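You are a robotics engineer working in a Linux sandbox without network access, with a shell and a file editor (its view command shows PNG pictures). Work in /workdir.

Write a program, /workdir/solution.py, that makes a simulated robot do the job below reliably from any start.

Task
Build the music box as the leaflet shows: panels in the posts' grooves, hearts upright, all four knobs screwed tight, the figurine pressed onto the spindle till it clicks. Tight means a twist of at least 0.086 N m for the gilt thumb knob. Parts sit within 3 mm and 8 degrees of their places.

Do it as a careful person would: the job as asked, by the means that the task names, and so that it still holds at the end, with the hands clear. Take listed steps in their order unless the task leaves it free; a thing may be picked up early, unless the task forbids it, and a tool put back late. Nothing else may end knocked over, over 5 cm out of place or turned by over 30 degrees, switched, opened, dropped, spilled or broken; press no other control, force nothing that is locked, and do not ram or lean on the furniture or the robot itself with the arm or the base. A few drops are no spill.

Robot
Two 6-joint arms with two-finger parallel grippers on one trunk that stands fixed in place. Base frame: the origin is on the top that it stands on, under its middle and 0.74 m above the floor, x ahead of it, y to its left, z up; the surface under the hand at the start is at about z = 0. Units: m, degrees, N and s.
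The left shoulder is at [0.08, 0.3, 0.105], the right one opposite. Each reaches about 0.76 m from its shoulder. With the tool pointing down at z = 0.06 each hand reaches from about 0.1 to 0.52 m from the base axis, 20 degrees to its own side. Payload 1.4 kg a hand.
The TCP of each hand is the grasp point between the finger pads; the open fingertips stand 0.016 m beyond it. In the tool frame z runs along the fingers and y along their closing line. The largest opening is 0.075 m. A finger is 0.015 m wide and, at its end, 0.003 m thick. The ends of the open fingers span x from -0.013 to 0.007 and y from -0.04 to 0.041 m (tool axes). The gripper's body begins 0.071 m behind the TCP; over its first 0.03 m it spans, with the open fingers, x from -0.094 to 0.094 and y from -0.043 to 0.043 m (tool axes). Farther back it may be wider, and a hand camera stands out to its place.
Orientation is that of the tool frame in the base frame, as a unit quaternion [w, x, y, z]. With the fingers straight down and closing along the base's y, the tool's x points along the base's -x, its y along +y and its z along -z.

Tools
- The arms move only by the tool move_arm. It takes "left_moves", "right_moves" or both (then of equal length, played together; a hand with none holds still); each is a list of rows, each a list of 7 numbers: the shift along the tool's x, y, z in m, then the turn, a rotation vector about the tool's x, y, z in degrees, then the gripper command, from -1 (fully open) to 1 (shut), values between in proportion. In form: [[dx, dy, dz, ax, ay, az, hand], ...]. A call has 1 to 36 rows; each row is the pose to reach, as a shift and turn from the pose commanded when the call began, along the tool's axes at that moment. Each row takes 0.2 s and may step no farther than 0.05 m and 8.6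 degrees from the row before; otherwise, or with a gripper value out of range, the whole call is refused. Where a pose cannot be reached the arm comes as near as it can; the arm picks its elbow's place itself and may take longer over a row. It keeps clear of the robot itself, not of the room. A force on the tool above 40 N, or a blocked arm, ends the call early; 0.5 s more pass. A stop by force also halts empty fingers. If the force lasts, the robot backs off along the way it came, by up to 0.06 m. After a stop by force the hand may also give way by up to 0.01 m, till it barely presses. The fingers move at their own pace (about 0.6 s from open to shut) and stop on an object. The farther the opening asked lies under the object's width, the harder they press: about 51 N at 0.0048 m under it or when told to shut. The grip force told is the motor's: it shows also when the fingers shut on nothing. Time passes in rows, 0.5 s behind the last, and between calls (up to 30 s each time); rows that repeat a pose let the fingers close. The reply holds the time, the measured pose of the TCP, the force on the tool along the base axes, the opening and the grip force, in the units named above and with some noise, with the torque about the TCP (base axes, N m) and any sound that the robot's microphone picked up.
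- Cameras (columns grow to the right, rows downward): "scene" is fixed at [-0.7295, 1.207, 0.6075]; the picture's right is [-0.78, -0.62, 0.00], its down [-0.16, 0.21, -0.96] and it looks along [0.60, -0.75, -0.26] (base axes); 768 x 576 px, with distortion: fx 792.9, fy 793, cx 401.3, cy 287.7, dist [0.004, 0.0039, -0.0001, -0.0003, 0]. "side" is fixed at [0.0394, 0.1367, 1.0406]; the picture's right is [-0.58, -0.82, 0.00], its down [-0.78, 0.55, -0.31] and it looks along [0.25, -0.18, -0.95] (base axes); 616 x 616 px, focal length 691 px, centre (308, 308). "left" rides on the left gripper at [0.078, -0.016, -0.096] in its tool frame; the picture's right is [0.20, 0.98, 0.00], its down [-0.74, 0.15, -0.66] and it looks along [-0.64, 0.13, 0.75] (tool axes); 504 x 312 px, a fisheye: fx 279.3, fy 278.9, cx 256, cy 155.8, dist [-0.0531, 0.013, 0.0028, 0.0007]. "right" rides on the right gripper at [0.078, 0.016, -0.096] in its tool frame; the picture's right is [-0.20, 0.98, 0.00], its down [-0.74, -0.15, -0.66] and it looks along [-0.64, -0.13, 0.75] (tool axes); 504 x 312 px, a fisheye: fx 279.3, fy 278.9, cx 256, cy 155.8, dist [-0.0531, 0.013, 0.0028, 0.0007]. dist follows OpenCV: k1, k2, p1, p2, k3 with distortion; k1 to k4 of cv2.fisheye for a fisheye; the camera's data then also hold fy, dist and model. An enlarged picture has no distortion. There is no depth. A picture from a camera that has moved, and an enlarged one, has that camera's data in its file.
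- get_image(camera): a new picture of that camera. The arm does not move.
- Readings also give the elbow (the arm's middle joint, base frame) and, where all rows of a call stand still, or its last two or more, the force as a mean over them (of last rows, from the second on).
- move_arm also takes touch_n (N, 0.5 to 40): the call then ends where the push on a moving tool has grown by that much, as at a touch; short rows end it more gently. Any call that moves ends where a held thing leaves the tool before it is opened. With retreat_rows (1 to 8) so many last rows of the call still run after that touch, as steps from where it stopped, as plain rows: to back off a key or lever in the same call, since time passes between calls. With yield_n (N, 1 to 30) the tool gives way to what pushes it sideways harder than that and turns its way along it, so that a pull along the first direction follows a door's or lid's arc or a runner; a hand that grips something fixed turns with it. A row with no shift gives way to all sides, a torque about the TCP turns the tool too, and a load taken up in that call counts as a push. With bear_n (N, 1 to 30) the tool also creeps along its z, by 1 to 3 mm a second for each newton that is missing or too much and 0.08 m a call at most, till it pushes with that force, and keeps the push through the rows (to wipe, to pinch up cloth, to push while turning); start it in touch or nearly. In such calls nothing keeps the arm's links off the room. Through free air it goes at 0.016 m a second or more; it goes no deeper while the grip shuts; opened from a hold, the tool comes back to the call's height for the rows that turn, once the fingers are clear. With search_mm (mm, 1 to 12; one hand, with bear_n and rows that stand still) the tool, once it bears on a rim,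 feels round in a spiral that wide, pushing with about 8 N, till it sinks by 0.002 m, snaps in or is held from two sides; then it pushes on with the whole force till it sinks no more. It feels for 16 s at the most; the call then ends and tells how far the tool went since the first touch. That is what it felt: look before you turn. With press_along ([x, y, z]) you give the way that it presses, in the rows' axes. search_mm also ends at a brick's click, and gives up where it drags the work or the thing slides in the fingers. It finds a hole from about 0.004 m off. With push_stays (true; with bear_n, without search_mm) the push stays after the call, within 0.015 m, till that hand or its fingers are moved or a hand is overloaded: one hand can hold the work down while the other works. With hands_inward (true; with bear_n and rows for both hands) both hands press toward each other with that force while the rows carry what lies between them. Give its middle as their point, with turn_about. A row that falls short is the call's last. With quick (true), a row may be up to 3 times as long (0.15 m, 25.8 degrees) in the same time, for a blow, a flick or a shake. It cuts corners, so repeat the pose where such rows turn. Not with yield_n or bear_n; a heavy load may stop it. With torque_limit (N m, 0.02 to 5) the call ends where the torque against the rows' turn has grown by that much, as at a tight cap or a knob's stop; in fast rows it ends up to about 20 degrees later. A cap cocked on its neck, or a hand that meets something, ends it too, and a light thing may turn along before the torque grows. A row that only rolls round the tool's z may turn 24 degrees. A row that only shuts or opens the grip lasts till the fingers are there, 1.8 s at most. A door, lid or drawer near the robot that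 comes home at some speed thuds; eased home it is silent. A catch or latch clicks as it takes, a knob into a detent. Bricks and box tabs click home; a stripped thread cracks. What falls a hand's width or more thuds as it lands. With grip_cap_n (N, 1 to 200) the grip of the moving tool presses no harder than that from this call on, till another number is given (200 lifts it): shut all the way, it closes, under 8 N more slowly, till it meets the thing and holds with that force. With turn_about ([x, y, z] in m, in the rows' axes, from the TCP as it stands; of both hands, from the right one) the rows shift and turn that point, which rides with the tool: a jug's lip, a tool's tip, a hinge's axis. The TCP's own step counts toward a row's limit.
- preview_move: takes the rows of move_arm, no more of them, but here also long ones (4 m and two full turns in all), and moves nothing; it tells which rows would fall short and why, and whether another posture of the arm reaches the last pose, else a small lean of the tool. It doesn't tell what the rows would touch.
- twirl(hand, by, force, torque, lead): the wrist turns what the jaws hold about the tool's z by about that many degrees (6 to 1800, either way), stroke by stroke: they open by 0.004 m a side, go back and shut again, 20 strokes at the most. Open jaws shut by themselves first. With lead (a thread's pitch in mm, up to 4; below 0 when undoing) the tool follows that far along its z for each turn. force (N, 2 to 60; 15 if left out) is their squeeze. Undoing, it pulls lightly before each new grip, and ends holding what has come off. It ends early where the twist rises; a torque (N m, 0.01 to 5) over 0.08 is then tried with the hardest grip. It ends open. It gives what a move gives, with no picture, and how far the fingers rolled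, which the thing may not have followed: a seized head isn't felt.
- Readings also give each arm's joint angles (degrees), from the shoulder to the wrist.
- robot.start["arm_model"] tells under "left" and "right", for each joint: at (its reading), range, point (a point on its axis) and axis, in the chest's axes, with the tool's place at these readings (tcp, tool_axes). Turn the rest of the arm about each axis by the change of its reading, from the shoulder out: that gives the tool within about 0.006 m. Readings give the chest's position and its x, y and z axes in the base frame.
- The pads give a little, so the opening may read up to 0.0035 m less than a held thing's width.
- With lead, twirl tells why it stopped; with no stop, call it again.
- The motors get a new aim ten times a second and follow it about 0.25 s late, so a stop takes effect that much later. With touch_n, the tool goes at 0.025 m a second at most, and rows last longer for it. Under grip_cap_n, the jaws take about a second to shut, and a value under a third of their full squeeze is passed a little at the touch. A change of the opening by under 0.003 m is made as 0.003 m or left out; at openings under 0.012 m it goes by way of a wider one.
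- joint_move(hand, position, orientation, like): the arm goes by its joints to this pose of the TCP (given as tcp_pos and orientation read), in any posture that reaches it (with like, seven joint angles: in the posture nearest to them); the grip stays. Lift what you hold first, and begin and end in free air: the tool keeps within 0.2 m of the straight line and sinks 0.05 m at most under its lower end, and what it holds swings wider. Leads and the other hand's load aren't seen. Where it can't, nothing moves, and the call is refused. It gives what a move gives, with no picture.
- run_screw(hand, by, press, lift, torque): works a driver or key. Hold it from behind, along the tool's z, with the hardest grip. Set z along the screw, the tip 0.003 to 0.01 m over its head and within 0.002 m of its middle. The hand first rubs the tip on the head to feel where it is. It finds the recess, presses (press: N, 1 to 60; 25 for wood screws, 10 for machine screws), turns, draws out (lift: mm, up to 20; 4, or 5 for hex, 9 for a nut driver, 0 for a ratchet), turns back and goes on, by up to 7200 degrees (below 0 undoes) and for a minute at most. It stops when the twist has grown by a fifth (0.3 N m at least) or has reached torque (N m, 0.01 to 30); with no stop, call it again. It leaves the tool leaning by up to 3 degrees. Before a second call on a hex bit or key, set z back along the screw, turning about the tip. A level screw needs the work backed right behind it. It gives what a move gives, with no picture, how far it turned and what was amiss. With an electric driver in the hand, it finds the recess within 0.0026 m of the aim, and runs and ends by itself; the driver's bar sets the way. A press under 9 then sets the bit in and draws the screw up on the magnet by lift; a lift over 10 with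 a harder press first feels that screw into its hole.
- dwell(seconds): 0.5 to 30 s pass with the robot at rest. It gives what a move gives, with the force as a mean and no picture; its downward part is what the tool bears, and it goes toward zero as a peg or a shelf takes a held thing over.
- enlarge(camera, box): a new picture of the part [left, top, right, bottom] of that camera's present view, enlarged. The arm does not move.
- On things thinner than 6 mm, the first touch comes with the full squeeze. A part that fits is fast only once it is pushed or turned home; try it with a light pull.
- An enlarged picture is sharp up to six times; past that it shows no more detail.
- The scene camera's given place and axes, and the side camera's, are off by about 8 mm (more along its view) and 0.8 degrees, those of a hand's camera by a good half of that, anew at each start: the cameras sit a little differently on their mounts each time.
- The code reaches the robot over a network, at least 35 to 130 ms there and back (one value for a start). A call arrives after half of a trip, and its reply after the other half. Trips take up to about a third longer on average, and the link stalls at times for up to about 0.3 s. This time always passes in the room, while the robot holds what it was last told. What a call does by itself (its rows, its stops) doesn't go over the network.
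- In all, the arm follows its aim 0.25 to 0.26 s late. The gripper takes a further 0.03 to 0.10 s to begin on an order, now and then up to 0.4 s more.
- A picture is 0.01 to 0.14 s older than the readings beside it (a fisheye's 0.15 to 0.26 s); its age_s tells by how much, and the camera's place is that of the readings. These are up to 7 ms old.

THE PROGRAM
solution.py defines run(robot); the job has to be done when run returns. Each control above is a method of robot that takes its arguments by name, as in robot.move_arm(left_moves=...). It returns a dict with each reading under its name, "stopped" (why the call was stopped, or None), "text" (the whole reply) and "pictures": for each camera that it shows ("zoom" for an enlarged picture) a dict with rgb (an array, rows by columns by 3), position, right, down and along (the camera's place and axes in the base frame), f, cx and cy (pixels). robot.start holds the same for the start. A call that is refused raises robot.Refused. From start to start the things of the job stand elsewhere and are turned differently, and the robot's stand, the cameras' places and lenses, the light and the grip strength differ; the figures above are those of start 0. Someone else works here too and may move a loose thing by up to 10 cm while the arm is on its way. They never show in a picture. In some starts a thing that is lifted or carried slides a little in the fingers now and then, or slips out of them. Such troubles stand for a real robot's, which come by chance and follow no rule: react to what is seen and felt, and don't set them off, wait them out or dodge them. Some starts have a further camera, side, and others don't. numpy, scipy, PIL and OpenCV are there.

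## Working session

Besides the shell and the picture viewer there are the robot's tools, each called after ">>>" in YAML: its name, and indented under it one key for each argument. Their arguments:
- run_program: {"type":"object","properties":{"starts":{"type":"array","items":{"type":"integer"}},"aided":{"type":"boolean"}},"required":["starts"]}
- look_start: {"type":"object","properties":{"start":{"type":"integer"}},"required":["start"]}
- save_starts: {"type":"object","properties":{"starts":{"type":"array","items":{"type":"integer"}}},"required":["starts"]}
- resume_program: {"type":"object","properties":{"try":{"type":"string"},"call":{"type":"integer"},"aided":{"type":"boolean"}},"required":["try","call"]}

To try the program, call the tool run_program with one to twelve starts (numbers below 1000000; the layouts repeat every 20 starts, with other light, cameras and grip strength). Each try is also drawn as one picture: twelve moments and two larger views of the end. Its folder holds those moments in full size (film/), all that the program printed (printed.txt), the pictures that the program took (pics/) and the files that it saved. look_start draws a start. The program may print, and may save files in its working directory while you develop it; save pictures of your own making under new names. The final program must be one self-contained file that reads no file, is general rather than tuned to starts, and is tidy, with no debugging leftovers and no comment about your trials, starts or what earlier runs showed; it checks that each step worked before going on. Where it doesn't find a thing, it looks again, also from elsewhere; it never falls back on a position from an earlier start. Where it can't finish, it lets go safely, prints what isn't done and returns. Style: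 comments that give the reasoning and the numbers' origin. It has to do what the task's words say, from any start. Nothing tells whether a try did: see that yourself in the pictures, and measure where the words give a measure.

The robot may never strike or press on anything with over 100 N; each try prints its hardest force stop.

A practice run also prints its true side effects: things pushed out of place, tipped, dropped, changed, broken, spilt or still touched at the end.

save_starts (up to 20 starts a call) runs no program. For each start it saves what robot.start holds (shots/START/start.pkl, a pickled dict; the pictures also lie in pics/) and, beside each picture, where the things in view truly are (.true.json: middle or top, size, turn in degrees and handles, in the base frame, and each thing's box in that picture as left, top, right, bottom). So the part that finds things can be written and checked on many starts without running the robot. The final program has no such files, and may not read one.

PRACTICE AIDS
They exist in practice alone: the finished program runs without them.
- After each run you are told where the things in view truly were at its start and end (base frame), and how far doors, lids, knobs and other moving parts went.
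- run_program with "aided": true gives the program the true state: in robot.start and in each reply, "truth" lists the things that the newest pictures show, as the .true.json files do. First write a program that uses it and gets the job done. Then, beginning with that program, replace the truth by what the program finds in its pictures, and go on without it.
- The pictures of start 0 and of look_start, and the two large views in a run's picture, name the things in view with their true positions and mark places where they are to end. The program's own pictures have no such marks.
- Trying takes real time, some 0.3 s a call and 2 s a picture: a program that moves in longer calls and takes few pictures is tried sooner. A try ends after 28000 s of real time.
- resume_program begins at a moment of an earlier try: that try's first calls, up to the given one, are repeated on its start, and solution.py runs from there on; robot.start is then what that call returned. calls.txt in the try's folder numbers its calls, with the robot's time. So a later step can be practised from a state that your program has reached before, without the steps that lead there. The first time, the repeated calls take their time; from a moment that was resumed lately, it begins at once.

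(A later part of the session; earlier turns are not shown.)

```bash
cd /workdir && cat src/h_cell.py src/i_plan.py && cat dev/sim2.py
```

```text
# ---------------------------------------------------------------------------------------------
# The work cell: both arms, what is known to stand where, and moves that keep clear of it.

PARKED = np.array([-30, -15, 90, 75, 90, 0]) * DEG  # drawn in and turned to its own side
TRUNK = (0.065, 0.065), (0.052, 0.12), (0.034, 1)  # radius and top of its steps, with the robot's own margin
JOINT_SPEED = np.array([30, 25, 30, 40, 40, 60]) * DEG
NEEDED = {DECK: 1, MOVEMENT: 1, LONG_PANEL: 2, SHORT_PANEL: 2, FIGURINE: 1, POST: 4, KNOB: 4}


# Panels are sought in their stands first; a bare one has been dropped.
FAMILIES = [list(IN_STAND.values()), [DECK], [MOVEMENT], [FIGURINE], [POST], [KNOB], list(IN_STAND)]
BARE = {in_stand: kind for kind, in_stand in IN_STAND.items()}


class Part:
    def __init__(self, kind, T, came_from=None):
        if kind is POST:
            # Both ends look the same. One that stands or leans has its foot down; one that lies flat
            # has toppled away from where it stood, which was on the board.
            stood = (0, T[1, 3]) if came_from is None else came_from[:2]
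            T = min(T @ POST.twins, key=lambda twin: twin[2, 3] if abs(T[2, 2]) > 0.2 else norm(twin[:2, 3] - stood))
        self.kind, self.T, self.seat = BARE.get(kind, kind), T, None
        self.stand = T if kind in BARE else None
        self.taken_from, self.setbacks = T, 0

    @property
    def middle(self):
        return apply(self.T, self.kind.shape.middle[None])[0]


class Cell:
    def __init__(self, robot):
        self.robot = robot
        self.rng = np.random.default_rng(0)
        self.arms = [Arm(robot, name) for name in ('right', 'left')]
        self.parts, self.stands, self.eyes = [], [], []
        self.plinth = pose()
        self.surveyed = False

    def things(self, without=()):
        held = [arm.held[0] for arm in self.arms if arm.held]
        stands = self.stands + [p.stand for p in self.parts if p.stand is not None]
        return ([(PLINTH, self.plinth)] + [(STAND, T) for T in stands]
                + [(p.kind.shape, p.T) for p in self.parts if p not in held and p not in without])

    def floor(self):
        """What a part may lie on."""
        heights = ground(np.stack(np.meshgrid(MAP_X, MAP_Y, indexing='ij'), -1))
        return Room(heights.astype(np.float32), self.things())

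    def room(self, arm, without=(), near=None, other_at=None):
        """The room for one arm. Cloths lie beyond the board's ends; they are disregarded right
        round a part that has to be fetched from there."""
        x, y = MAP_X[:, None], MAP_Y[None]
        heights = np.where((abs(x) < MAT_HALF[0]) & (abs(y) < MAT_HALF[1]), MAT_Z, 0)
        if not self.surveyed:
            heights = np.maximum(heights, 0.095)  # no part is taller
        cloth = 0.115 * (abs(y) > MAT_HALF[1] + 0.03) * (x < 1)
        if near is not None:
            cloth = cloth * (np.hypot(x - near[0], y - near[1]) > 0.2)
        leaflet = np.clip((x - LEAFLET_FOOT + 0.006) * np.tan(60 * DEG), 0, 0.28) * (abs(y) < LEAFLET_HALF + 0.005)
        heights = np.maximum(np.maximum(heights, cloth), leaflet)
        other = self.arms[arm is self.arms[0]]
        joints = [f[:3, 3] for f in other.frames(other.link if other_at is None else other_at)]
        trunk = np.mean([each.x[:3] - each.foot[:3, 3] for each in self.arms], 0)
        columns = [(trunk, *step) for step in TRUNK] + [(p, 0.06, 1) for p in joints]
        for (cx, cy, _), radius, top in columns + [(arm.x[:3], 0.055, 1), (joints[6], 0.11, 1)]:
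            heights = np.maximum(heights, top * (np.hypot(x - cx, y - cy) < radius))
        return Room(heights.astype(np.float32), self.things(without))

    def outline(self, arm):
        """Points on the hand and on what it holds, in the tool's frame."""
        points = hand_points(round(max(arm.width, arm.opening) / MM))
        if arm.held:
            part, grip = arm.held
            shape = part.kind.shape
            points = np.vstack([points, apply(inv(grip), np.vstack([shape.corners[::3], shape.skin[:150]]))])
        return points

    def travel(self, arm, goals, room):
        """Takes an arm to the first of these postures that it has a way to."""
        arm.regain_aim()
        for goal in goals:
            way = route(arm, goal, room, self.outline(arm), self.rng)
            if way:
                way = np.array([arm.link, *way])
                times = np.r_[0, np.cumsum((abs(np.diff(way, axis=0)) / JOINT_SPEED).max(1) + 1e-6)]
                rows = np.transpose([np.interp(eased_shares(times[-1]) * times[-1], times, q) for q in way.T])
                arm.bias /= 2
                arm.go(rows, learn=0)
                return arm.regain_aim()
        raise Trouble(f'the {arm.name} arm finds no way')

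    def park(self, arm):
        if abs(arm.link - PARKED).max() > 8 * DEG:
            self.travel(arm, [PARKED], self.room(arm, near=arm.tool()[:3, 3]))

    def use(self, arm):
        """Makes way for one arm by parking the other."""
        self.park(self.arms[arm is self.arms[0]])
        return arm

    def nearer_arm(self, point):
        return min(self.arms, key=lambda arm: norm(point[:2] - arm.x[:2]))

    def go_and_look(self, arm, point, distance, avoid=(), steep=55 * DEG):
        """Takes a camera to where it sees a point well, and gives a wide picture."""
        self.use(arm)
        room = self.room(arm)
        for factor in (1, 1.2, 1.4):
            sights = viewpoints(arm, point, factor * distance, room, self.outline(arm), self.rng, avoid, steep)
            if sights:
                break
        self.travel(arm, sights, self.room(arm, near=arm.tool()[:3, 3]))
        return arm.look()

    # ----- finding

    def survey(self):
        """Wide pictures of the board and the table round it, from other places than last time.
        They also calibrate the arms."""
        views = []
        for arm in self.arms:
            for x, y in ((0, 0.3), (0.08, 0.42), (-0.1, 0.4), (-0.12, 0.2), (0.08, 0.22), (-0.17, 0.04), (0.05, 0.06)):
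                point = np.array([x, -arm.side * y, MAT_Z])
                with contextlib.suppress(Trouble):
                    views.append(self.go_and_look(arm, point, 0.25, self.eyes[-28:], 62 * DEG))
                    self.eyes.append(views[-1].eye)
        return views

    def inspect(self, point, radius, sides=2):
        """Close pictures of a place, from different sides."""
        arm, views = self.nearer_arm(point), []
        for _ in range(sides):
            self.go_and_look(arm, point, 0.17, [view.eye for view in views])
            views.append(arm.look(point, radius))
        return views

    def missing(self, kind):
        kind = BARE.get(kind, kind)
        return NEEDED[kind] - sum(part.kind is kind for part in self.parts)

    def take_in(self, views, around=None, radius=None):
        """Adds the missing parts that the views show. A faint one is looked at closely."""
        for family in FAMILIES:
            count = sum(map(self.missing, family))
            if not count:
                continue
            for score, T, kind in search(family, count, views, self.things(), self.floor(), self.rng, around, radius):
                middle = apply(T, kind.shape.middle[None])[0]
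                DEV.log('found', kind.name, '%.2f' % score, middle / MM)  # DEV
                if score < SURE:
                    close = self.inspect(middle, 2 * kind.shape.radius + 0.02)
                    again = (*best_fit(kind, T, showing(close + views, middle, self.things()), 2), kind)
                    afresh = search(family, 1, close, self.things(), self.floor(), self.rng, middle, 0.04)
                    score, T, kind = max([again, *afresh], key=lambda result: result[0])
                    DEV.log('  closely %.2f' % score)  # DEV
                if score > LIKELY and self.missing(kind):
                    self.parts.append(Part(kind, T, around))

    def find_in(self, seat, T):
        """Looks whether a part is in a seat's guide, near the pose T, at whatever height."""
        kind, T = seat.kind, seat.nearest(self.plinth, T)
        T = T @ kind.twins[int(T[2, 2] < 0)]
        middle, entry = apply(T, kind.shape.middle[None])[0], seat.entry - T[2, 3]
        views = showing(self.inspect(middle + entry / 2 * EZ, kind.shape.radius + 0.04), middle, self.things())
        fits = [confirm(kind, moved(T, rise * EZ) @ turn, views, in_axes(np.eye(3), (1, 1, 2), (3, 3, 8)))
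                for rise in (0, 3 * MM, 6 * MM, max(entry - 10 * MM, 0), entry)
                for turn in spin(2, np.array([0, 22, -22, 45] if kind is POST else [0]) * DEG)]
        score, T = max(fits, key=lambda result: result[0])
        DEV.log('find_in %.2f' % score, T[:3, 3] / MM)  # DEV
        if score > LIKELY:
            self.parts.append(Part(kind, T))

    def find_again(self, part, seats):
        """Forgets a part's pose and seeks it: in a seat that it was over, round where it was, then everywhere."""
        point = np.r_[part.T[:2, 3], MAT_Z]
        self.parts.remove(part)
        for seat in seats:
            if norm(seat.poses[0][:2, 3] - point[:2]) < 0.02:
                self.find_in(seat, part.T)
                if not self.missing(part.kind):
                    return
        views = []
        for count, distance in ((2, 0.22), (3, 0.3)):
            for _ in range(count):
                with contextlib.suppress(Trouble):
                    views.append(self.go_and_look(self.nearer_arm(point), point, distance, [v.eye for v in views], 62 * DEG))
            # What slips early in a lift drops back to where it was, perhaps into its stand's slot.
            score, T = best_fit(part.kind, part.taken_from, showing(views, part.taken_from[:3, 3], self.things()), 3)
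            if score > SURE:
                self.parts.append(Part(part.kind, T, T[:3, 3]))
            self.take_in(views, point, distance * 0.7)
            if not self.missing(part.kind):
                return
        self.take_in(views + self.survey())

    def loose(self, kind):
        """The parts of a kind that are still to be built in; seeks them if none is known."""
        if all(part.seat for part in self.parts if part.kind is kind):
            self.take_in(self.survey())
        return [part for part in self.parts if part.kind is kind and not part.seat]

    def fit_plinth(self, views, doubt):
        things = self.things()[1:]
        seen = [(view, [fingers_in(view), *things, *view.carried]) for view in views]
        return fit(PLINTH, self.plinth, seen, np.diag((doubt * np.array([1, 1, 0.3, 2, 2, 8])) ** 2))[0]

    def take_stock(self):
        views = []
        for arm in self.arms:
            arm.regain_aim()
            views.append(arm.look())
            self.eyes.append(views[-1].eye)
        for _ in range(2):
            views += self.survey()
            self.take_in(views)
            if not any(map(self.missing, NEEDED)):
                break
        self.surveyed = True
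        self.plinth = self.fit_plinth([view for view, _ in showing(views, FLOOR * MM * EZ, [], 6)], 1 * MM)
        DEV.log('plinth', gap(pose(), self.plinth) / spread(MM, DEG))  # DEV

# ---------------------------------------------------------------------------------------------
# Which hand takes a part, and how. Where no one grip suits both where the part lies and where it
# belongs, it is put down on the board in between: stood up, turned, or passed to the other hand.

RISE = 30 * MM  # the hand comes down on a part, and leaves it, straight over this height
JAW_GAP = {True: 2 * MM, False: 6 * MM}  # each jaw's distance from the part, where it is tight or not
GRAZE, BRUSH = 0.5 * MM, -3.5 * MM  # the least room under the hand; at need the soft arm may touch down
REGRIP = 4.0  # the cost of putting a part down; a lean of 45 degrees costs 1


class Seat:
    """A part's place in the box. `entry` is the height at which its guide takes it."""

    def __init__(self, kind, place, yaws, entry):
        self.kind, self.entry, self.part = kind, entry * MM, None
        self.poses = (spin(2, np.array(yaws) * DEG, np.array(place) * MM)[:, None] @ kind.twins).reshape(-1, 4, 4)
        # The part is lined up this high over its place: a panel above the rods that flank its way.
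        self.rise = ((ROD_TOP + 7 if kind in IN_STAND else entry + 12) - place[2]) * MM

    def may_hold(self, part):
        """Whether this seat's thread or snap may have taken the part, which then must not be lifted."""
        off = part.T[:3, 3] - self.poses[0][:3, 3]
        return self.kind is part.kind in (KNOB, FIGURINE) and norm(off[:2]) < 4 * MM and part.T[2, 3] < self.entry - 1 * MM

    def nearest(self, plinth, T):
        """The right pose that is turned least from T."""
        poses = plinth @ self.poses
        return poses[norm(gap(poses, T)[:, 3:]).argmin()]


def grip_costs(arm, places, grips, rise, least, most=55 * DEG, swing=np.inf):
    """Per place and grip: the cost of the tool's lean and of joints near their ends, and the cost
    `swing` where the hand cannot rise straight up from there."""
    leans = np.arccos(np.clip(-places[:, 2, :3] @ grips[:, :3, 2].T, -1, 1))
    level = abs(places[:, 2, :3] @ grips[:, :3, 1].T) < np.sin(25 * DEG)
    p, g = np.nonzero(level & (leans < most))
    cost = np.full(leans.shape, np.inf)
    for k in range(0, len(p), 50000):
        i, j = p[k:k + 50000], g[k:k + 50000]
        T = places[i] @ grips[j]
        solve = arm.solve if len(p) < 20000 else arm.solve_roughly
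        there, above = slack(solve(T)), slack(solve(moved(T, rise * EZ)), PASSING_ELBOW)
        cost[i, j] = ((leans[i, j] / (45 * DEG)) ** 2 + np.clip(1 - np.minimum(there, above) / (15 * DEG), 0, 1)
                      + np.where(there > least, 0, np.inf) + np.where(above > least, 0, swing))
    return cost


def crowding(cost, place, grips, openings, room, wary, graze):
    """Adds to one place's grip costs for want of room round the hand."""
    for opening in set(openings):
        mine = np.flatnonzero(np.isfinite(cost) & (openings == opening))
        T, points = place @ grips[mine], hand_points(round(opening / MM))
        cost[mine] += np.where(room.clearance(apply(T, points), CLOSE).min(1, initial=1) < graze[mine], np.inf, 0)
        cost[mine] += 0.1 * (wary.clearance(apply(T, points), 6 * MM) < 0).sum(1).clip(0, 9)


def ways_to_rest(part):
    """Pairs of orientations in which a part is let go and in which it then rests. Near the board the
    hand cannot lean far enough to turn a low part by a right angle. But the knob and the figurine
    topple only at 30 degrees or more, so from 15 they drop onto their bases."""
    kind, up = part.kind, part.T[2, :3]
    pairs = [(twin, twin) for twin in kind.twins[:1 + (kind is POST)]]
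    if up[2] < 0.9 and kind is KNOB:
        pairs = spin(1, np.array([(15, 0), (90, 90), (105, 90)]) * DEG)
    elif up[2] < 0.9 and kind is FIGURINE:
        pairs = [(pose(rot(-16 * DEG * unit(np.cross(EZ, up)))), pose()), [kind.nearest_rest(part.T)] * 2]
    elif abs(up[2]) < 0.9:
        pairs.append([kind.nearest_rest(part.T)] * 2)
        if kind in IN_STAND:
            pairs += [[spin(1, side * 90 * DEG)] * 2 for side in (1, -1)]
    return np.array([[kind.grounded(T) for T in pair] for pair in pairs])


def resting_places(part, room, rng):
    """Poses on free spots of the board: those in which to let go, and those in which the part rests."""
    radius = part.kind.shape.radius
    spots = np.c_[rng.uniform(-1, 1, (600, 2)) * (MAT_HALF - radius - 10 * MM), np.full(600, MAT_Z + 1e-4)]
    free = spots[room.clearance(spots, round(radius + 0.012, 3)) > 0]
    chosen = []
    for spot in sorted(free, key=lambda spot: room.clearance(spot, 0.07) < 0):
        if all(norm(spot - other) > 0.05 for other in chosen):
            chosen.append(spot)
    places = [spin(2, every(15) * DEG, spot)[:, None] @ pair for pair in ways_to_rest(part) for spot in chosen[:24]]
    return np.reshape(places, (-1, 2, 4, 4)).swapaxes(0, 1)


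def costs_on_board(arms, places, grips, widths, graze):
    """Per place on the board, arm and grip: the cost, where the hand keeps clear of the board."""
    cost = np.stack([grip_costs(arm, places, grips, RISE, 7 * DEG) for arm in arms], 1)
    for rest in np.unique(places[:, 2].round(5), axis=0):
        lowest = [(apply(G, hand_points(round(w / MM))) @ rest[:3]).min() for G, w in zip(grips, widths)]
        low = lowest + rest[3] < MAT_Z + graze
        cost[np.ix_(abs(places[:, 2] - rest).max(1) < 1e-4, range(len(arms)), low)] = np.inf
    return cost.astype(np.float32)


def plan(cell, part, seats, holder=None, graze=GRAZE):
    """The next step on a part's cheapest way to one of the seats: the arm, the grip and its
    width, the pose to put the part in, and the seat if it is one."""
    kind, arms = part.kind, cell.arms
    grips, widths, extra = kind.grips, kind.widths, kind.costs
    allowed = np.zeros(len(grips))
    if holder:  # the grip as it has come out may be a little deeper than planned
        grips, widths = np.r_[grips, [holder.held[1]]], np.r_[widths, holder.gripped]
        extra, allowed = np.r_[extra, 0], np.r_[allowed, 2 * MM]
    least = (1 if holder else 3) * DEG
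    rooms = [cell.room(arm, [part], part.middle, PARKED) for arm in arms]
    wary = [cell.room(arm, [part], None, PARKED) for arm in arms]

    def costs_at(place, rise, in_box):
        limits = (42 * DEG, np.inf) if in_box else (55 * DEG, REGRIP + 1)
        cost = np.array([grip_costs(arm, place[None], grips, rise, least, *limits)[0] for arm in arms])
        for a in range(2):
            crowding(cost[a], place, grips, widths + 2 * JAW_GAP[in_box or graze < 0], rooms[a], wary[a],
                     (GRAZE if in_box else graze) - allowed)
        return cost

    goals = [(cell.plinth @ T, seat) for seat in seats for T in seat.poses]
    put = np.array([2 * costs_at(T, max(seat.rise, RISE), True) + extra for T, seat in goals])
    if kind in (POST, FIGURINE):  # upside down, or back to front, they fit too, but only at need
        put[1::2] += 3 * REGRIP
    if kind is KNOB:
        # It must also be turned through a stroke from there: 90 degrees at least, better 180.
        for turn, most in ((45, np.inf), (90, np.inf), (135, 0.3), (180, 0.3)):
            put += np.minimum([0.2 * costs_at(T @ spin(2, -turn * DEG), 0, True) for T, _ in goals], most)
    # A round part may be thought of as turned any way about its axis.
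    lies = part.T @ spin(2, every(15) * DEG) if kind.round and not holder else [part.T]
    if holder:
        takes = np.full((1,) + put.shape[1:], np.inf)
        takes[0, arms.index(holder), -1] = 0
    elif seats[0].may_hold(part):
        takes = np.zeros((1,) + put.shape[1:])
    else:
        takes = np.array([costs_at(T, RISE, False) for T in lies])
    take = takes.min(0)

    def step(onward):
        k, a, g = np.unravel_index((onward + take).argmin(), onward.shape)
        return onward[k, a, g] + take[a, g], k, a, g

    total, k, a, g = step(put)
    goal = goals[k]
    # A panel topples easily on the board, so it is put there only if there is no other way.
    worth_trying = total > (100 if kind in IN_STAND else REGRIP + 2) and not seats[0].may_hold(part)
    places, rests = resting_places(part, rooms[0], cell.rng) if worth_trying else ([], [])
    if len(places):
        cost = costs_on_board(arms, places, grips, widths, graze - allowed)
        again = costs_on_board(arms, rests, grips, widths, graze - allowed) if abs(places - rests).max() > 0 else cost.copy()
        again[..., len(kind.grips):] = np.inf
        checked = set()
        for tries in range(81):
            if tries == 80:
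                cost[list(set(range(len(places))) - checked)] = np.inf
            # Backwards from the seats: the least cost onward from each place, by up to three regrips.
            in_hand, chain = [put.min(0)], []
            for _ in range(3):
                lying_there = (again + in_hand[-1]).min((1, 2)) + REGRIP
                in_hand.append(np.minimum(in_hand[0], (cost + lying_there[:, None, None]).min(0)))
                chain.append(lying_there)
            best, p, b, h = step(cost + lying_there[:, None, None])
            used, at = [p], p
            for level in (2, 1):
                c, i = np.unravel_index((again[at] + in_hand[level]).argmin(), take.shape)
                if in_hand[level][c, i] < in_hand[0][c, i]:
                    at = (cost[:, c, i] + chain[level - 1]).argmin()
                    used.append(at)
            if best >= total:
                break
            if checked >= set(used):
                total, a, g, goal = best, b, h, (places[p], None)
                break
            # The room round a place is only checked once a plan uses it.
            for p, c in itertools.product(set(used) - checked, range(2)):
                checked.add(p)
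                for costs, T in ((cost, places[p]), (again, rests[p])):
                    crowding(costs[p, c], T, grips, widths + 2 * JAW_GAP[False], rooms[c], wary[c], graze - allowed)
    if not np.isfinite(total):
        if graze == GRAZE:
            return plan(cell, part, seats, holder, BRUSH)
        raise (Trouble if holder else Lost)(f'no grip on the {kind.name} leads to its place')
    part.T = lies[takes[:, a, g].argmin()]
    DEV.log('== plan', kind.name, arms[a].name, '%.1f' % total, 'seat' if goal[1] else 'regrip', 'lean %.0f > %.0f' % tuple(angle_between((P @ grips[g])[:3, 2], -EZ) / DEG for P in (part.T, goal[0])), 't=%d' % max(arm.reply['t'] for arm in arms))  # DEV
    return arms[a], grips[g], widths[g], *goal
# planner on random layouts: sim2.py first last [kinds]
from sim import *
def rested(kind,xy,heading,roll,com,tilts):
    best=None
    for t in tilts:
        T=spin(2,heading)@spin(1,t*DEG)@spin(2,roll);T=moved(T,np.r_[xy,0]-T[:3,:3]@com)
        P=apply(T,np.vstack([kind.shape.corners,kind.shape.skin]));T=moved(T,(ground(P)-P[:,2]).max()*EZ)
        z=apply(T,com[None])[0,2]
        if best is None or z<best[0]-1e-5: best=z,T
    return best[1]
def apart(kind,T,things,d):
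    a=cv2.convexHull(np.float32(apply(T,kind.shape.corners)[:,:2]))[:,0]
    for s,S in things:
        b=cv2.convexHull(np.float32(apply(S,s.corners)[:,:2]))
        if max(cv2.pointPolygonTest(b,tuple(map(float,p)),True) for p in a)>-d or max(cv2.pointPolygonTest(a,tuple(map(float,p)),True) for p in b[:,0])>-d: return False
    return True
def random_cell(n):
    rng=np.random.default_rng(n);c=cell_for(n%20);c.parts=[p for p in c.parts if p.kind in (KNOB,LONG_PANEL,SHORT_PANEL)]
    for a in c.arms:
        x=XS[rng.integers(len(XS))].copy();x[:3]+=a.x[:3];a.x=x
        off=rng.uniform(-6,6);a.x[0]+=4*MM*(off-a.x[ZERO][3]/DEG);a.x[9]=off*DEG
        a.link=PARKED.copy()
    def place(kind,lo,hi,d):
        while True:
            xy=rng.uniform(lo,hi)*MM;h=rng.uniform(-np.pi,np.pi)
            if kind is FIGURINE:
                xy=xy+rng.uniform(25,65)*MM*np.array([np.cos(h),np.sin(h)]);h+=rng.normal(0,.7)
                T=rested(kind,xy,h,rng.uniform(0,6.3),np.array([0,0,.02]),range(70,140,2))
            elif kind is POST and -0.176<xy[0]<-0.156:
                T=rested(kind,xy-(rng.uniform(.015,.045),0),np.pi+rng.normal(0,.4),rng.integers(4)*np.pi/2,np.array([0,0,.025]),range(60,121,3))
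            else: T=spin(2,h,np.r_[xy,ground(np.r_[xy,0])])
            m=apply(T,kind.shape.middle[None])[0]
            if apart(kind,T,c.things(),d*MM) and (m[0]<.16 or m[1]<-.25): c.parts.append(Part(kind,T));return
    place(DECK,(15,-380),(140,-215),8);place(MOVEMENT,(-35,-125),(145,222),8)
    for _ in range(4): place(POST,(-200,-115),(152,220),9)
    place(FIGURINE,(-60,-420),(150,-215),3)
    return c
def chain(c,part,free):
    line='';s=None
    for k in range(5):
        try:
            arm,g,w,T,s=plan(c,part,free)
            lean=lambda P:angle_between((P@g)[:3,2],-EZ)/DEG
            line+=' %s%d>%d'%(arm.name[0].upper(),lean(part.T),lean(T))
            h=Handling.__new__(Handling);h.cell,h.arm,h.part,h.kind,h.shape=c,arm,part,part.kind,part.kind.shape
            arm.width=arm.opening=h.widest(part.T@g,w)
            if not route(arm,arm.solve(h.over(part.T@g)),c.room(arm,near=part.middle),c.outline(arm),c.rng): line+='NOWAY'
        except Trouble: return line+' FAIL',None
        part.T=T if s else laid_flat(part.kind,T)
        if s: break
    return line+('' if s else ' LOOP'),s
if __name__=='__main__':
  kinds=sys.argv[3] if len(sys.argv)>3 else 'mplsdkf'
  for n in range(int(sys.argv[1]),int(sys.argv[2])):
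    c=random_cell(n);out='';t=time.time()
    for group in seats_in_order():
        for _ in group:
            free=[s for s in group if not s.part];kind=group[0].kind;s=None
            parts=[p for p in c.parts if p.kind is kind and p.seat is None];part=parts[0]
            for part in parts if kind.name[0] in kinds else []:
                T0=part.T;m=part.middle;line,s=chain(c,part,free)
                if not s or 'NOWAY' in line or line.count('>')>3: out+=' |%s(%d,%d ax %s)%s'%(kind.name[0],m[0]/MM,m[1]/MM,T0[:3,2].round(1).tolist(),line)
                if s: break
            s=s or free[0];part.seat=s;s.part=part;part.T=s.poses[0]
    if out: print(n,(centre(n%20)[:2]/MM).round().tolist(),out,'%.0fs'%(time.time()-t),flush=True)
```

```bash
cd /workdir && cat src/j_hand.py
```

```text
# ---------------------------------------------------------------------------------------------
# Handling one part with one arm.

HOVER = 3 * MM
THREAD_PITCH = 0.8 * MM  # M5
# The pads slip on a knob at about 0.005 N m for each newton of the cap on the grip. A stop on torque
# is good to about 0.06 N m, so a limit of 0.16 proves the 0.086 N m that count as tight.
LIGHT_GRIP, FIRM_GRIP, TWIST = 20, 35, 0.16


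class Handling:
    def __init__(self, cell, arm, part):
        self.cell, self.arm, self.part, self.kind = cell, cell.use(arm), part, part.kind
        self.shape = part.kind.shape

    def look(self, margin=8 * MM):
        """A close picture of the part, with the things that may hide it there."""
        view = self.arm.look(self.part.middle, self.shape.radius + margin)
        near = [(shape, T) for shape, T in self.cell.things([self.part])
                if norm(apply(T, shape.middle[None])[0] - self.part.middle) < shape.radius + 0.12]
        return [(view, [fingers_in(view), *near])]

    def move(self, T, speed, **options):
        self.arm.go(self.arm.line(T, speed), **options)

    def raised(self, T, height):
        """The tool pose T lifted by the height: straight up as far as the arm reaches, then swung
        up by the shoulder."""
        arm = self.arm
        heights = np.linspace(0, height, 20)
        q = arm.solve(moved(T, heights[:, None] * EZ))
        k = np.argmin(np.r_[True, slack(q[1:], PASSING_ELBOW) > 2 * DEG, False]) - 1
        return arm.tool(swung(q[k], height - heights[k]))

    def over(self, T):
        """The pose above T at which the fingertips are clear of the part's top."""
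        top = apply(self.part.T, self.shape.corners)[:, 2].max()
        return self.raised(T, max(RISE, top + 22 * MM - T[2, 3]))

    def widest(self, T, width):
        """The opening for a tool at T that leaves the most room both inside and outside the jaws."""
        room = self.cell.room(self.arm, [self.part], self.part.middle)
        for jaw_gap in np.array([14, 11, 8, 6, 4, 3, 2]) * MM:
            opening = min(width + 2 * jaw_gap, FULL_OPENING)
            if room.clearance(apply(T, hand_points(round(opening / MM))), min(jaw_gap, 6 * MM)).min() > 0:
                break
        return opening

    def spot(self):
        """Measures the loose part from where the hand is."""
        part = self.part
        score, T = best_fit(self.kind, part.T, self.look(25 * MM), 2.5, turned=False)
        DEV.log('spot', self.kind.name, '%.2f' % score, gap(part.T, T) / spread(MM, DEG))  # DEV
        if score < (DOUBTFUL if norm(T[:3, 3] - part.T[:3, 3]) < 2.5 * MM else LIKELY):
            raise Lost(f'the {self.kind.name} is not seen where it was')
        part.T = T

    def pick(self, grip, width):
        """Takes the part, unless it turns out to lie so differently that it needs a new plan."""
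        arm, part = self.arm, self.part
        arm.opening = self.widest(part.T @ grip, width)
        self.cell.travel(arm, [arm.solve(self.over(part.T @ grip))], self.cell.room(arm, near=part.middle))
        before = part.T
        self.spot()
        if self.kind.round:
            part.T = nudged(before, np.r_[part.T[:3, 3] - before[:3, 3], np.cross(before[:3, 2], part.T[:3, 2])])
        change = gap(before, part.T)
        if norm(change[3:]) < 12 * DEG and norm(change[:3]) < 8 * MM:
            part.taken_from = part.T
            self.grasp(grip, width)
            if part.stand is not None:
                self.cell.stands.append(part.stand)
                part.stand = None
            self.lift()

    def lift(self):
        """Straight up: clear of the board, or in the box clear of the rods."""
        T = self.arm.tool()
        in_box = (abs(T[:2, 3]) < (0.07, 0.08)).all()
        lowest = apply(T, self.cell.outline(self.arm))[:, 2].min()
        self.move(self.raised(T, max(RISE, in_box * (SPINDLE_TOP * MM + 6 * MM - lowest))), 0.05)

    def grasp(self, grip, width):
        """Comes straight down on the part and closes the jaws."""
        arm, part, opening = self.arm, self.part, self.arm.opening
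        T = part.T @ grip
        arm.settle(self.raised(T, arm.tool()[2, 3] - T[2, 3]), 16 * MM * EZ, (opening - width) / 8, 3 * DEG, 5 * MM, tries=4)
        self.move(T, 0.04)
        arm.settle(T, 8 * MM * EZ, 1.2 * MM, 2 * DEG, 1.5 * MM, tries=3)
        if part.middle[2] < ground(part.middle) + 5 * MM:  # for so thin an edge the fingertips go down onto the board
            self.move(moved(T, -2.5 * MM * EZ), 0.01, learn=0)
        arm.fingers(0)
        DEV.log('closed', '%.1f of %.1f' % (arm.width / MM, width / MM), arm.reply[arm.name + '_gripper_force'])  # DEV
        if abs(arm.width - width) > min(5 * MM, 0.8 * width):
            self.let_go(opening)
            raise Lost(f'the fingers missed the {self.kind.name}')
        # The jaws have centred the part and squared it to their faces; it still stands at its height.
        tool = arm.tool()
        slip = gap(inv(tool) @ part.T, inv(grip))
        held = nudged(inv(tool) @ part.T, slip * (0, 1, 0, 1, 0, 1))
        arm.held, arm.gripped = (part, inv(held)), arm.width
        part.T = tool @ held
        covariance = np.linalg.inv(np.linalg.inv(in_axes(tool, (1.5, 1, 1.5), (1, 2, 1.5)))
                                   + np.diag([0, 0, (0.3 * MM) ** -2, 0, 0, 0]))
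        self.feel(covariance)

    def feel(self, covariance=None):
        """Measures how the part lies in the hand. It can slide only along the jaws' faces."""
        arm, part = self.arm, self.part
        if not arm.holds():
            raise Lost(f'the {self.kind.name} slipped out')
        part.T = arm.tool() @ inv(arm.held[1])
        views = self.look()
        tool = views[0][0].tool
        expected = tool @ inv(arm.held[1])
        if covariance is None:
            covariance = in_axes(tool, (0.8, 0.2, 0.8), (0.4, 2, 0.4))
        score, T = confirm(self.kind, expected, views, covariance, 3 * MM)
        if score < SURE:
            down = unit(tool[2, :3] * (-1, 0, -1))
            slid = [tool @ spin(1, angle, 10 * MM * EZ + slide * down) @ pose(p=-10 * MM * EZ) @ inv(arm.held[1])
                    for angle in every(15, 45) * DEG for slide in (0, 5 * MM, 10 * MM)]
            others = [confirm(self.kind, T, views, in_axes(tool, (3, 0.2, 3), (0.4, 8, 0.4)), 4 * MM) for T in slid]
            score, T = max([(score + 0.08, T), *others], key=lambda result: result[0])
            DEV.log('wide', '%.2f' % max(s for s, _ in others))  # DEV
        change = gap(inv(tool) @ expected, inv(tool) @ T)
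        DEV.log('feel %.2f' % score, change / spread(MM, DEG))  # DEV
        arm.held, part.T = (part, inv(T) @ tool), T
        if norm(change[:3]) > 5 * MM or norm(change[3:]) > 7 * DEG:
            raise Trouble(f'the {self.kind.name} has shifted in the fingers')

    def let_go(self, opening):
        """Opens the jaws and leaves straight up."""
        arm = self.arm
        if arm.held:
            self.part.T = arm.tool() @ inv(arm.held[1])
        arm.relax()
        arm.fingers(opening)
        arm.held = None
        self.move(self.over(arm.tool()), 0.06)

    def bring(self, T, height):
        """Carries the part to this height above the pose T."""
        arm = self.arm
        self.cell.travel(arm, [arm.solve(self.raised(T @ arm.held[1], height))],
                         self.cell.room(arm, near=self.part.middle))

    def put_down(self, T):
        arm = self.arm
        self.bring(T, RISE)
        self.feel()
        hover = moved(T, HOVER * EZ) @ arm.held[1]
        self.move(hover, 0.04)
        if self.kind in IN_STAND:  # on its end it topples at 3 degrees
            arm.settle(hover, np.zeros(3), 3 * MM, 0.5 * DEG, 1.5 * MM, tries=5)
        self.move(moved(T, -1.5 * MM * EZ) @ arm.held[1], 0.012, learn=0)
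        self.let_go(self.widest(arm.tool(), arm.gripped + 1 * MM))
        # A part that was let go at a tilt drops flat about its lowest point.
        flat, corners = laid_flat(self.kind, self.part.T), apply(self.part.T, self.shape.corners)
        self.part.T = moved(flat, (corners - apply(flat, self.shape.corners))[corners[:, 2].argmin()] * (1, 1, 0))

    def any_place(self):
        """A free spot to put the part down with the present grip, or else where it was taken from."""
        places = resting_places(self.part, self.cell.room(self.arm), self.cell.rng)[0]
        cost = costs_on_board([self.arm], places, self.arm.held[1][None], [self.arm.gripped], BRUSH)[:, 0, 0]
        return places[cost.argmin()] if np.isfinite(cost).any() else self.part.taken_from

    # ----- fitting a part in

    def height(self):
        return (self.arm.tool() @ inv(self.arm.held[1]))[2, 3]

    def wiggle(self, q, radius):
        """Rows about the posture q that lead the part's foot over a figure of loops and twist it
        to and fro. The moving joints lose their friction, so chamfers can guide the part."""
        arm = self.arm
        frames = arm.frames(q)
        J = jacobian(arm.side, frames, apply(frames[6], inv(arm.held[1])[None, :3, 3])[0])
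        phases = np.arange(1, 17)[:, None] / 16 * 2 * np.pi * (2, 3, 1)
        wrist = np.sin(phases) * radius * (1, 1, 0.5 / self.shape.radius) @ np.linalg.inv(J[3:, [0, 1, 5]])
        rows = np.tile(q, (len(wrist), 1))
        rows[:, 3:] += wrist
        rows[:, 1] -= wrist @ J[3:, 2] / J[1, 2]  # the shoulder keeps the height
        return rows

    def push(self, rows):
        stopped = self.arm.follow(rows, rest=1, learn=0)
        if stopped:
            raise Trouble(f'the {self.kind.name} is blocked: {stopped}')

    def engage(self, T, entry, depth):
        """Lowers the part, aimed at the pose T, till it is that deep in its guide."""
        arm = self.arm
        point = inv(arm.held[1])[:3, 3]
        touch = arm.solve(moved(T, (entry - T[2, 3]) * EZ) @ arm.held[1])
        # The shoulder is about level with the box, so it alone lowers the tool almost straight,
        # while friction holds the other joints where they were set.
        frames = arm.frames(touch)
        per_metre = np.eye(6)[1] / jacobian(arm.side, frames, apply(frames[6], point[None])[0])[1, 2]
        hover = arm.tool(touch + HOVER * per_metre)
        arm.settle(self.raised(hover, arm.tool()[2, 3] - hover[2, 3]), point, 1.5 * MM, 2 * DEG, 3 * MM, tries=3)
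        self.move(hover, 0.03)
        if not arm.settle(hover, point, 0.45 * MM):
            arm.bias = np.zeros(6)  # what it learnt while it was held back would mislead it
        # The arm gives about 0.5 N for each millimetre that it is kept from going.
        pressed = arm.link + (entry - 6 * MM - self.height()) * per_metre
        self.push(np.linspace(arm.link, pressed, 5)[1:])
        for radius in (1.5 * MM, 2.5 * MM, 4 * MM, None):
            DEV.log('engage: sank %.1f' % ((entry - self.height()) / MM), 'off', arm.miss(T @ arm.held[1], point)[[0, 1, 3, 4, 5]] / spread(MM, DEG)[1:], arm.force)  # DEV
            # Far off its aim or well above the entry, it has met something else than its guide.
            if norm(arm.miss(T @ arm.held[1], point)[:2]) > 6 * MM or self.height() > entry + 4 * MM:
                break
            if self.height() < entry - depth:
                return True
            if radius:
                self.push(self.wiggle(pressed, radius))
        return False

    def sink(self, T):
        """Slides the part down its guide to the pose T, in steps too short to build up force. It may
        catch on the rods' shoulders or a pocket's rim. The wrist gives only a newton or two sideways,
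        so the part is eased off there, and comes down again slowly while it is wiggled."""
        arm, stuck = self.arm, 0
        while stuck < 4:
            before = self.height() - T[2, 3]
            step = 4 * MM if stuck else min(14 * MM, before + 4 * MM)
            eased, pushed = (moved(T, height * EZ) @ arm.held[1] for height in (before + 1.5 * MM, before - step))
            if stuck:
                high, low = arm.solve(eased), arm.solve(pushed)
                loops = np.tile(self.wiggle(high, 1.5 * (1 + stuck) * MM), (2, 1))
                self.push([high, high, *(loops + np.linspace(0, low - high, len(loops))), low])
            else:
                self.push(arm.line(pushed, 0.025))
            left = self.height() - T[2, 3]
            DEV.log('sink: %d left %.1f' % (stuck, left / MM), arm.force)  # DEV
            if left < 0.7 * MM:
                return True
            stuck = 0 if before - left > 0.55 * step else stuck + 1
        return False

    def aim(self, seat, view):
        """The pose for the part, from where the picture shows the things that guide it."""
        cell, hiding = self.cell, [fingers_in(view), *view.carried]
        cell.plinth = cell.fit_plinth([view], 0.3 * MM)
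        DEV.log('plinth', gap(pose(), cell.plinth) / spread(MM, DEG))  # DEV
        T = seat.nearest(cell.plinth, self.part.T)
        if self.kind in IN_STAND:
            posts = sorted((p for p in cell.parts if p.kind is POST and p.seat), key=lambda p: norm(p.middle - T[:3, 3]))[:2]
            grooves = []
            for post in posts:
                post.T = fit(POST.shape, post.seat.nearest(cell.plinth, post.T), [(view, hiding + cell.things([post]))],
                             in_axes(np.eye(3), (0.4, 0.4, 0.05), (0.2, 0.2, 1.5)), 1.5 * MM)[0]
                both = apply(post.T, np.array([[5.5, 0, 25], [0, 5.5, 25]]) * MM)
                grooves.append(apply(inv(T), both)[norm(both - T[:3, 3]).argmin()])
            (x0, y0, _), (x1, y1, _) = grooves
            DEV.log('grooves', np.array(grooves)[:, :2].ravel() / MM)  # DEV
            T = T @ spin(2, (y1 - y0) / (x1 - x0), ((x0 + x1) / 2, (y0 + y1) / 2, 0))
        return T

    def set_in(self, seat, depth):
        """Brings the part over its seat and into its guide. Gives the pose that it was aimed at."""
        arm = self.arm
        for _ in range(6):
            self.feel()
            T = self.aim(seat, arm.look())
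            if self.engage(T, seat.entry, depth):
                return T
            self.move(self.raised(T @ arm.held[1], seat.rise), 0.03)
        raise Trouble(f'the {self.kind.name} does not go in')

    def seen_at(self, T, views, starts):
        """Measures the released part near its pose T. Its guide fixes it sideways, so one picture
        tells its height."""
        fits = [confirm(self.kind, start, views, in_axes(np.eye(3), (0.5, 0.5, 2), (1, 1, 6)), 2.5 * MM) for start in starts]
        score, found = max(fits, key=lambda result: result[0])
        DEV.log('seen %.2f' % score, gap(T, found) / spread(MM, DEG))  # DEV
        return min(found @ self.kind.twins, key=lambda F: norm(gap(T, F)[3:])) if score > DOUBTFUL else None

    def is_seated(self, T, felt):
        """Looks whether the released part sits at T: from where the hand is, and from another side
        too unless the arm felt it go home and the first look agrees."""
        part, views = self.part, self.look(25 * MM)
        turns = spin(2, np.array([0, 15, -15, 30, -30, 45] if self.kind is POST else [0]) * DEG)
        starts = [moved(T, rise * EZ) @ turn for turn in turns for rise in (0, 3 * MM, part.T[2, 3] - T[2, 3])]

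        def home(found):
            rises = (apply(found, self.shape.corners) - apply(T, self.shape.corners))[:, 2]
            return rises.mean() < 1.3 * MM and rises.max() < 2 * MM and (self.kind.round or abs(gap(T, found)[5]) < 5 * DEG)

        found = self.seen_at(T, views, starts[:3]) if felt else None
        if found is None or not home(found):
            self.cell.go_and_look(self.arm, part.middle, 0.17, [views[0][0].eye], 45 * DEG)
            found = self.seen_at(T, views + self.look(25 * MM), starts)
        if found is None:
            raise Lost(f'the {self.kind.name} is not seen in its place')
        part.T = found
        if self.kind in (POST, MOVEMENT) and abs(gap(T, found)[5]) > 60 * DEG:
            raise Trouble(f'the {self.kind.name} is in the wrong way round')
        return home(found)

    def insert(self, T, seat):
        arm, part = self.arm, self.part
        if T[2, 2] < 0:  # a post may go in either way up, but heights are those of a part's foot
            flip = self.kind.twins[1]
            T, part.T, arm.held = T @ flip, part.T @ flip, (part, inv(flip) @ arm.held[1])
        self.bring(T, seat.rise)
        arm.heard = ''
        T = self.set_in(seat, {KNOB: 2 * MM, FIGURINE: 1.5 * MM}.get(self.kind, 2.5 * MM))
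        self.drive_home(T, seat, arm.held[1], arm.gripped)

    def drive_home(self, T, seat, grip, width):
        """Takes a part that is in its guide down to the pose T, lets go and checks it."""
        arm, part = self.arm, self.part
        for _ in range(3):
            if not arm.held:
                if self.kind in (KNOB, FIGURINE):
                    part.T = pose(T[:3, :3], part.T[:3, 3])
                arm.opening = self.widest(part.T @ grip, width + 1 * MM)
                self.cell.travel(arm, [arm.solve(self.over(part.T @ grip))], self.cell.room(arm, near=part.middle))
                self.grasp(grip, width)
            felt = {KNOB: self.screw, FIGURINE: self.press}.get(self.kind, self.sink)(T)
            self.let_go(self.widest(arm.tool(), width + 1 * MM))
            # A knob's twist and the figurine's click cannot be seen; they must have been felt.
            if self.is_seated(T, felt) and (felt or self.kind not in (KNOB, FIGURINE)):
                part.seat, seat.part = seat, part
                return
        raise Trouble(f'the {self.kind.name} does not go home')

    # ----- the knobs and the figurine

    def stroke(self, T, start, end, speed, **options):
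        """Turns the hand about the knob's axis, from one angle to another from the pose T."""
        arm = self.arm
        angles = start + (end - start) * eased_shares(abs(end - start) / speed)
        return arm.follow(arm.solve(T @ spin(2, angles) @ arm.held[1]), learn=0, **options)

    def screw(self, T):
        """Runs the knob down with a light grip, which slips once it bears, then tightens it.
        Tells whether the twist was felt."""
        arm, part = self.arm, self.part
        angles = np.arange(-240, 241, 2) * DEG
        blocked = angles[(slack(arm.solve(T @ spin(2, angles) @ arm.held[1])) < 5 * DEG) & (abs(angles) > 3 * DEG)]
        first, last = blocked[blocked > 0].min(), blocked[blocked < 0].max()
        DEV.log('span', first / DEG, last / DEG, 'height', self.height() / MM)  # DEV
        # The first stroke starts the thread. It is slow, and pushes with about 1.5 N.
        if self.stroke(moved(T, (self.height() - T[2, 3] - 3 * MM) * EZ), 0, last, 40 * DEG):
            raise Trouble('the knob is blocked')
        arm.held = part, KNOB.grips[norm(gap(KNOB.grips, arm.held[1])[:, 3:]).argmin()]
        at, level = last, moved(T, 1.5 * MM * EZ)

        def regrip(angle, cap):
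            arm.fingers(34 * MM, cap)
            self.stroke(level, at, angle, 90 * DEG, quick=True)
            arm.settle(level @ spin(2, angle) @ arm.held[1], 11 * MM * EZ, 2 * MM, 3 * DEG, 2 * MM, tries=3)
            arm.fingers(0, cap)
            if not arm.holds():
                raise Lost('the knob has come off its rod')

        high = 5 * MM
        for _ in range(4):
            for _ in range(int(np.ceil(high / THREAD_PITCH * 2 * np.pi / (first - last)))):
                regrip(first, LIGHT_GRIP)
                self.stroke(moved(level, -2.5 * MM * EZ), first, last, 80 * DEG, quick=True)
            arm.fingers(44 * MM, LIGHT_GRIP)
            part.T = moved(T, 2 * MM * EZ)
            found = self.seen_at(T, self.look(), [moved(T, rise * EZ) for rise in (0, 2.5 * MM, 5 * MM)])
            if found is None:
                raise Lost('the knob is not seen on its rod')
            high = found[2, 3] - T[2, 3]
            if high < 0.9 * MM:
                break
        else:
            return False
        middle = (first + last) / 2
        for _ in range(8):
            regrip(middle + 50 * DEG, HARDEST)
            stopped = self.stroke(T, middle + 50 * DEG, middle - 50 * DEG, 30 * DEG, torque_limit=TWIST)
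            at = gap(T, arm.tool() @ inv(arm.held[1]))[5]
            at = middle + (at - middle + np.pi) % (2 * np.pi) - np.pi
            DEV.log('tighten', (middle + 50 * DEG - at) / DEG, stopped, arm.reply[arm.name + '_ft_torque'])  # DEV
            if stopped and 'torque' in stopped:
                # After such a stop the arm may pull back a little. A last stroke, with a grip that
                # slips at the same twist, makes sure that the knob is left tight.
                regrip(middle + 20 * DEG, FIRM_GRIP)
                self.stroke(T, middle + 20 * DEG, middle - 20 * DEG, 25 * DEG)
                DEV.log('last', arm.reply[arm.name + '_ft_torque'], arm.reply[arm.name + '_gripper_force'])  # DEV
                arm.fingers(34 * MM)
                return True
        return False

    def bear_down(self, T, forces):
        """Pushes the part down, harder and harder, and tells whether it has clicked. Each joint
        leads by just its share of the force, so that the push stays straight."""
        arm = self.arm
        for force in forces:
            if 'snap' in arm.heard or 'click' in arm.heard:
                break
            frames = arm.frames(arm.link)
            J = jacobian(arm.side, frames, apply(frames[6], inv(arm.held[1])[None, :3, 3])[0])
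            upright = arm.solve(moved(T, (self.height() - T[2, 3]) * EZ) @ arm.held[1])
            aim = upright + arm.lead(upright, -np.sign(J[:, 2]) * (0, 1, 1, 0, 0, 0)) - force * J[:, 2] / STIFFNESS
            if arm.send([*np.linspace(arm.aim, aim, 5)[1:], aim, aim]):
                break
            DEV.log('press', force, 'left %.1f' % ((self.height() - T[2, 3]) / MM), arm.force, arm.miss(T @ arm.held[1], inv(arm.held[1])[:3, 3]) / spread(MM, DEG))  # DEV
        return 'snap' in arm.heard or 'click' in arm.heard

    def press(self, T):
        """Presses the figurine onto its spindle. The pads slide on its base at about 20 N; for more
        than that, the fingertips stand on the base's rim, on both sides of the skirt."""
        arm, part = self.arm, self.part
        if self.bear_down(T, (5, 9, 13, 16, 19)):
            return True
        part.T = moved(T, 1.5 * MM * EZ)
        arm.relax()
        arm.fingers(52 * MM)
        grip = moved(FIGURINE.grips[norm(gap(FIGURINE.grips, arm.held[1])[:, 3:]).argmin()], 11 * MM * EZ)
        arm.held = part, grip
        self.move(part.T @ grip, 0.03)
        arm.settle(part.T @ grip, 16 * MM * EZ, 1 * MM, 2 * DEG, tries=3)
        arm.fingers(0, LIGHT_GRIP / 2)
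        arm.gripped = arm.width
        DEV.log('skirt', arm.width / MM)  # DEV
        # No snap takes more than about 25 N; one that is silent under 32 N was home already.
        return self.bear_down(T, (10, 16, 21, 25, 29, 33)) or arm.force[2] > 30
```

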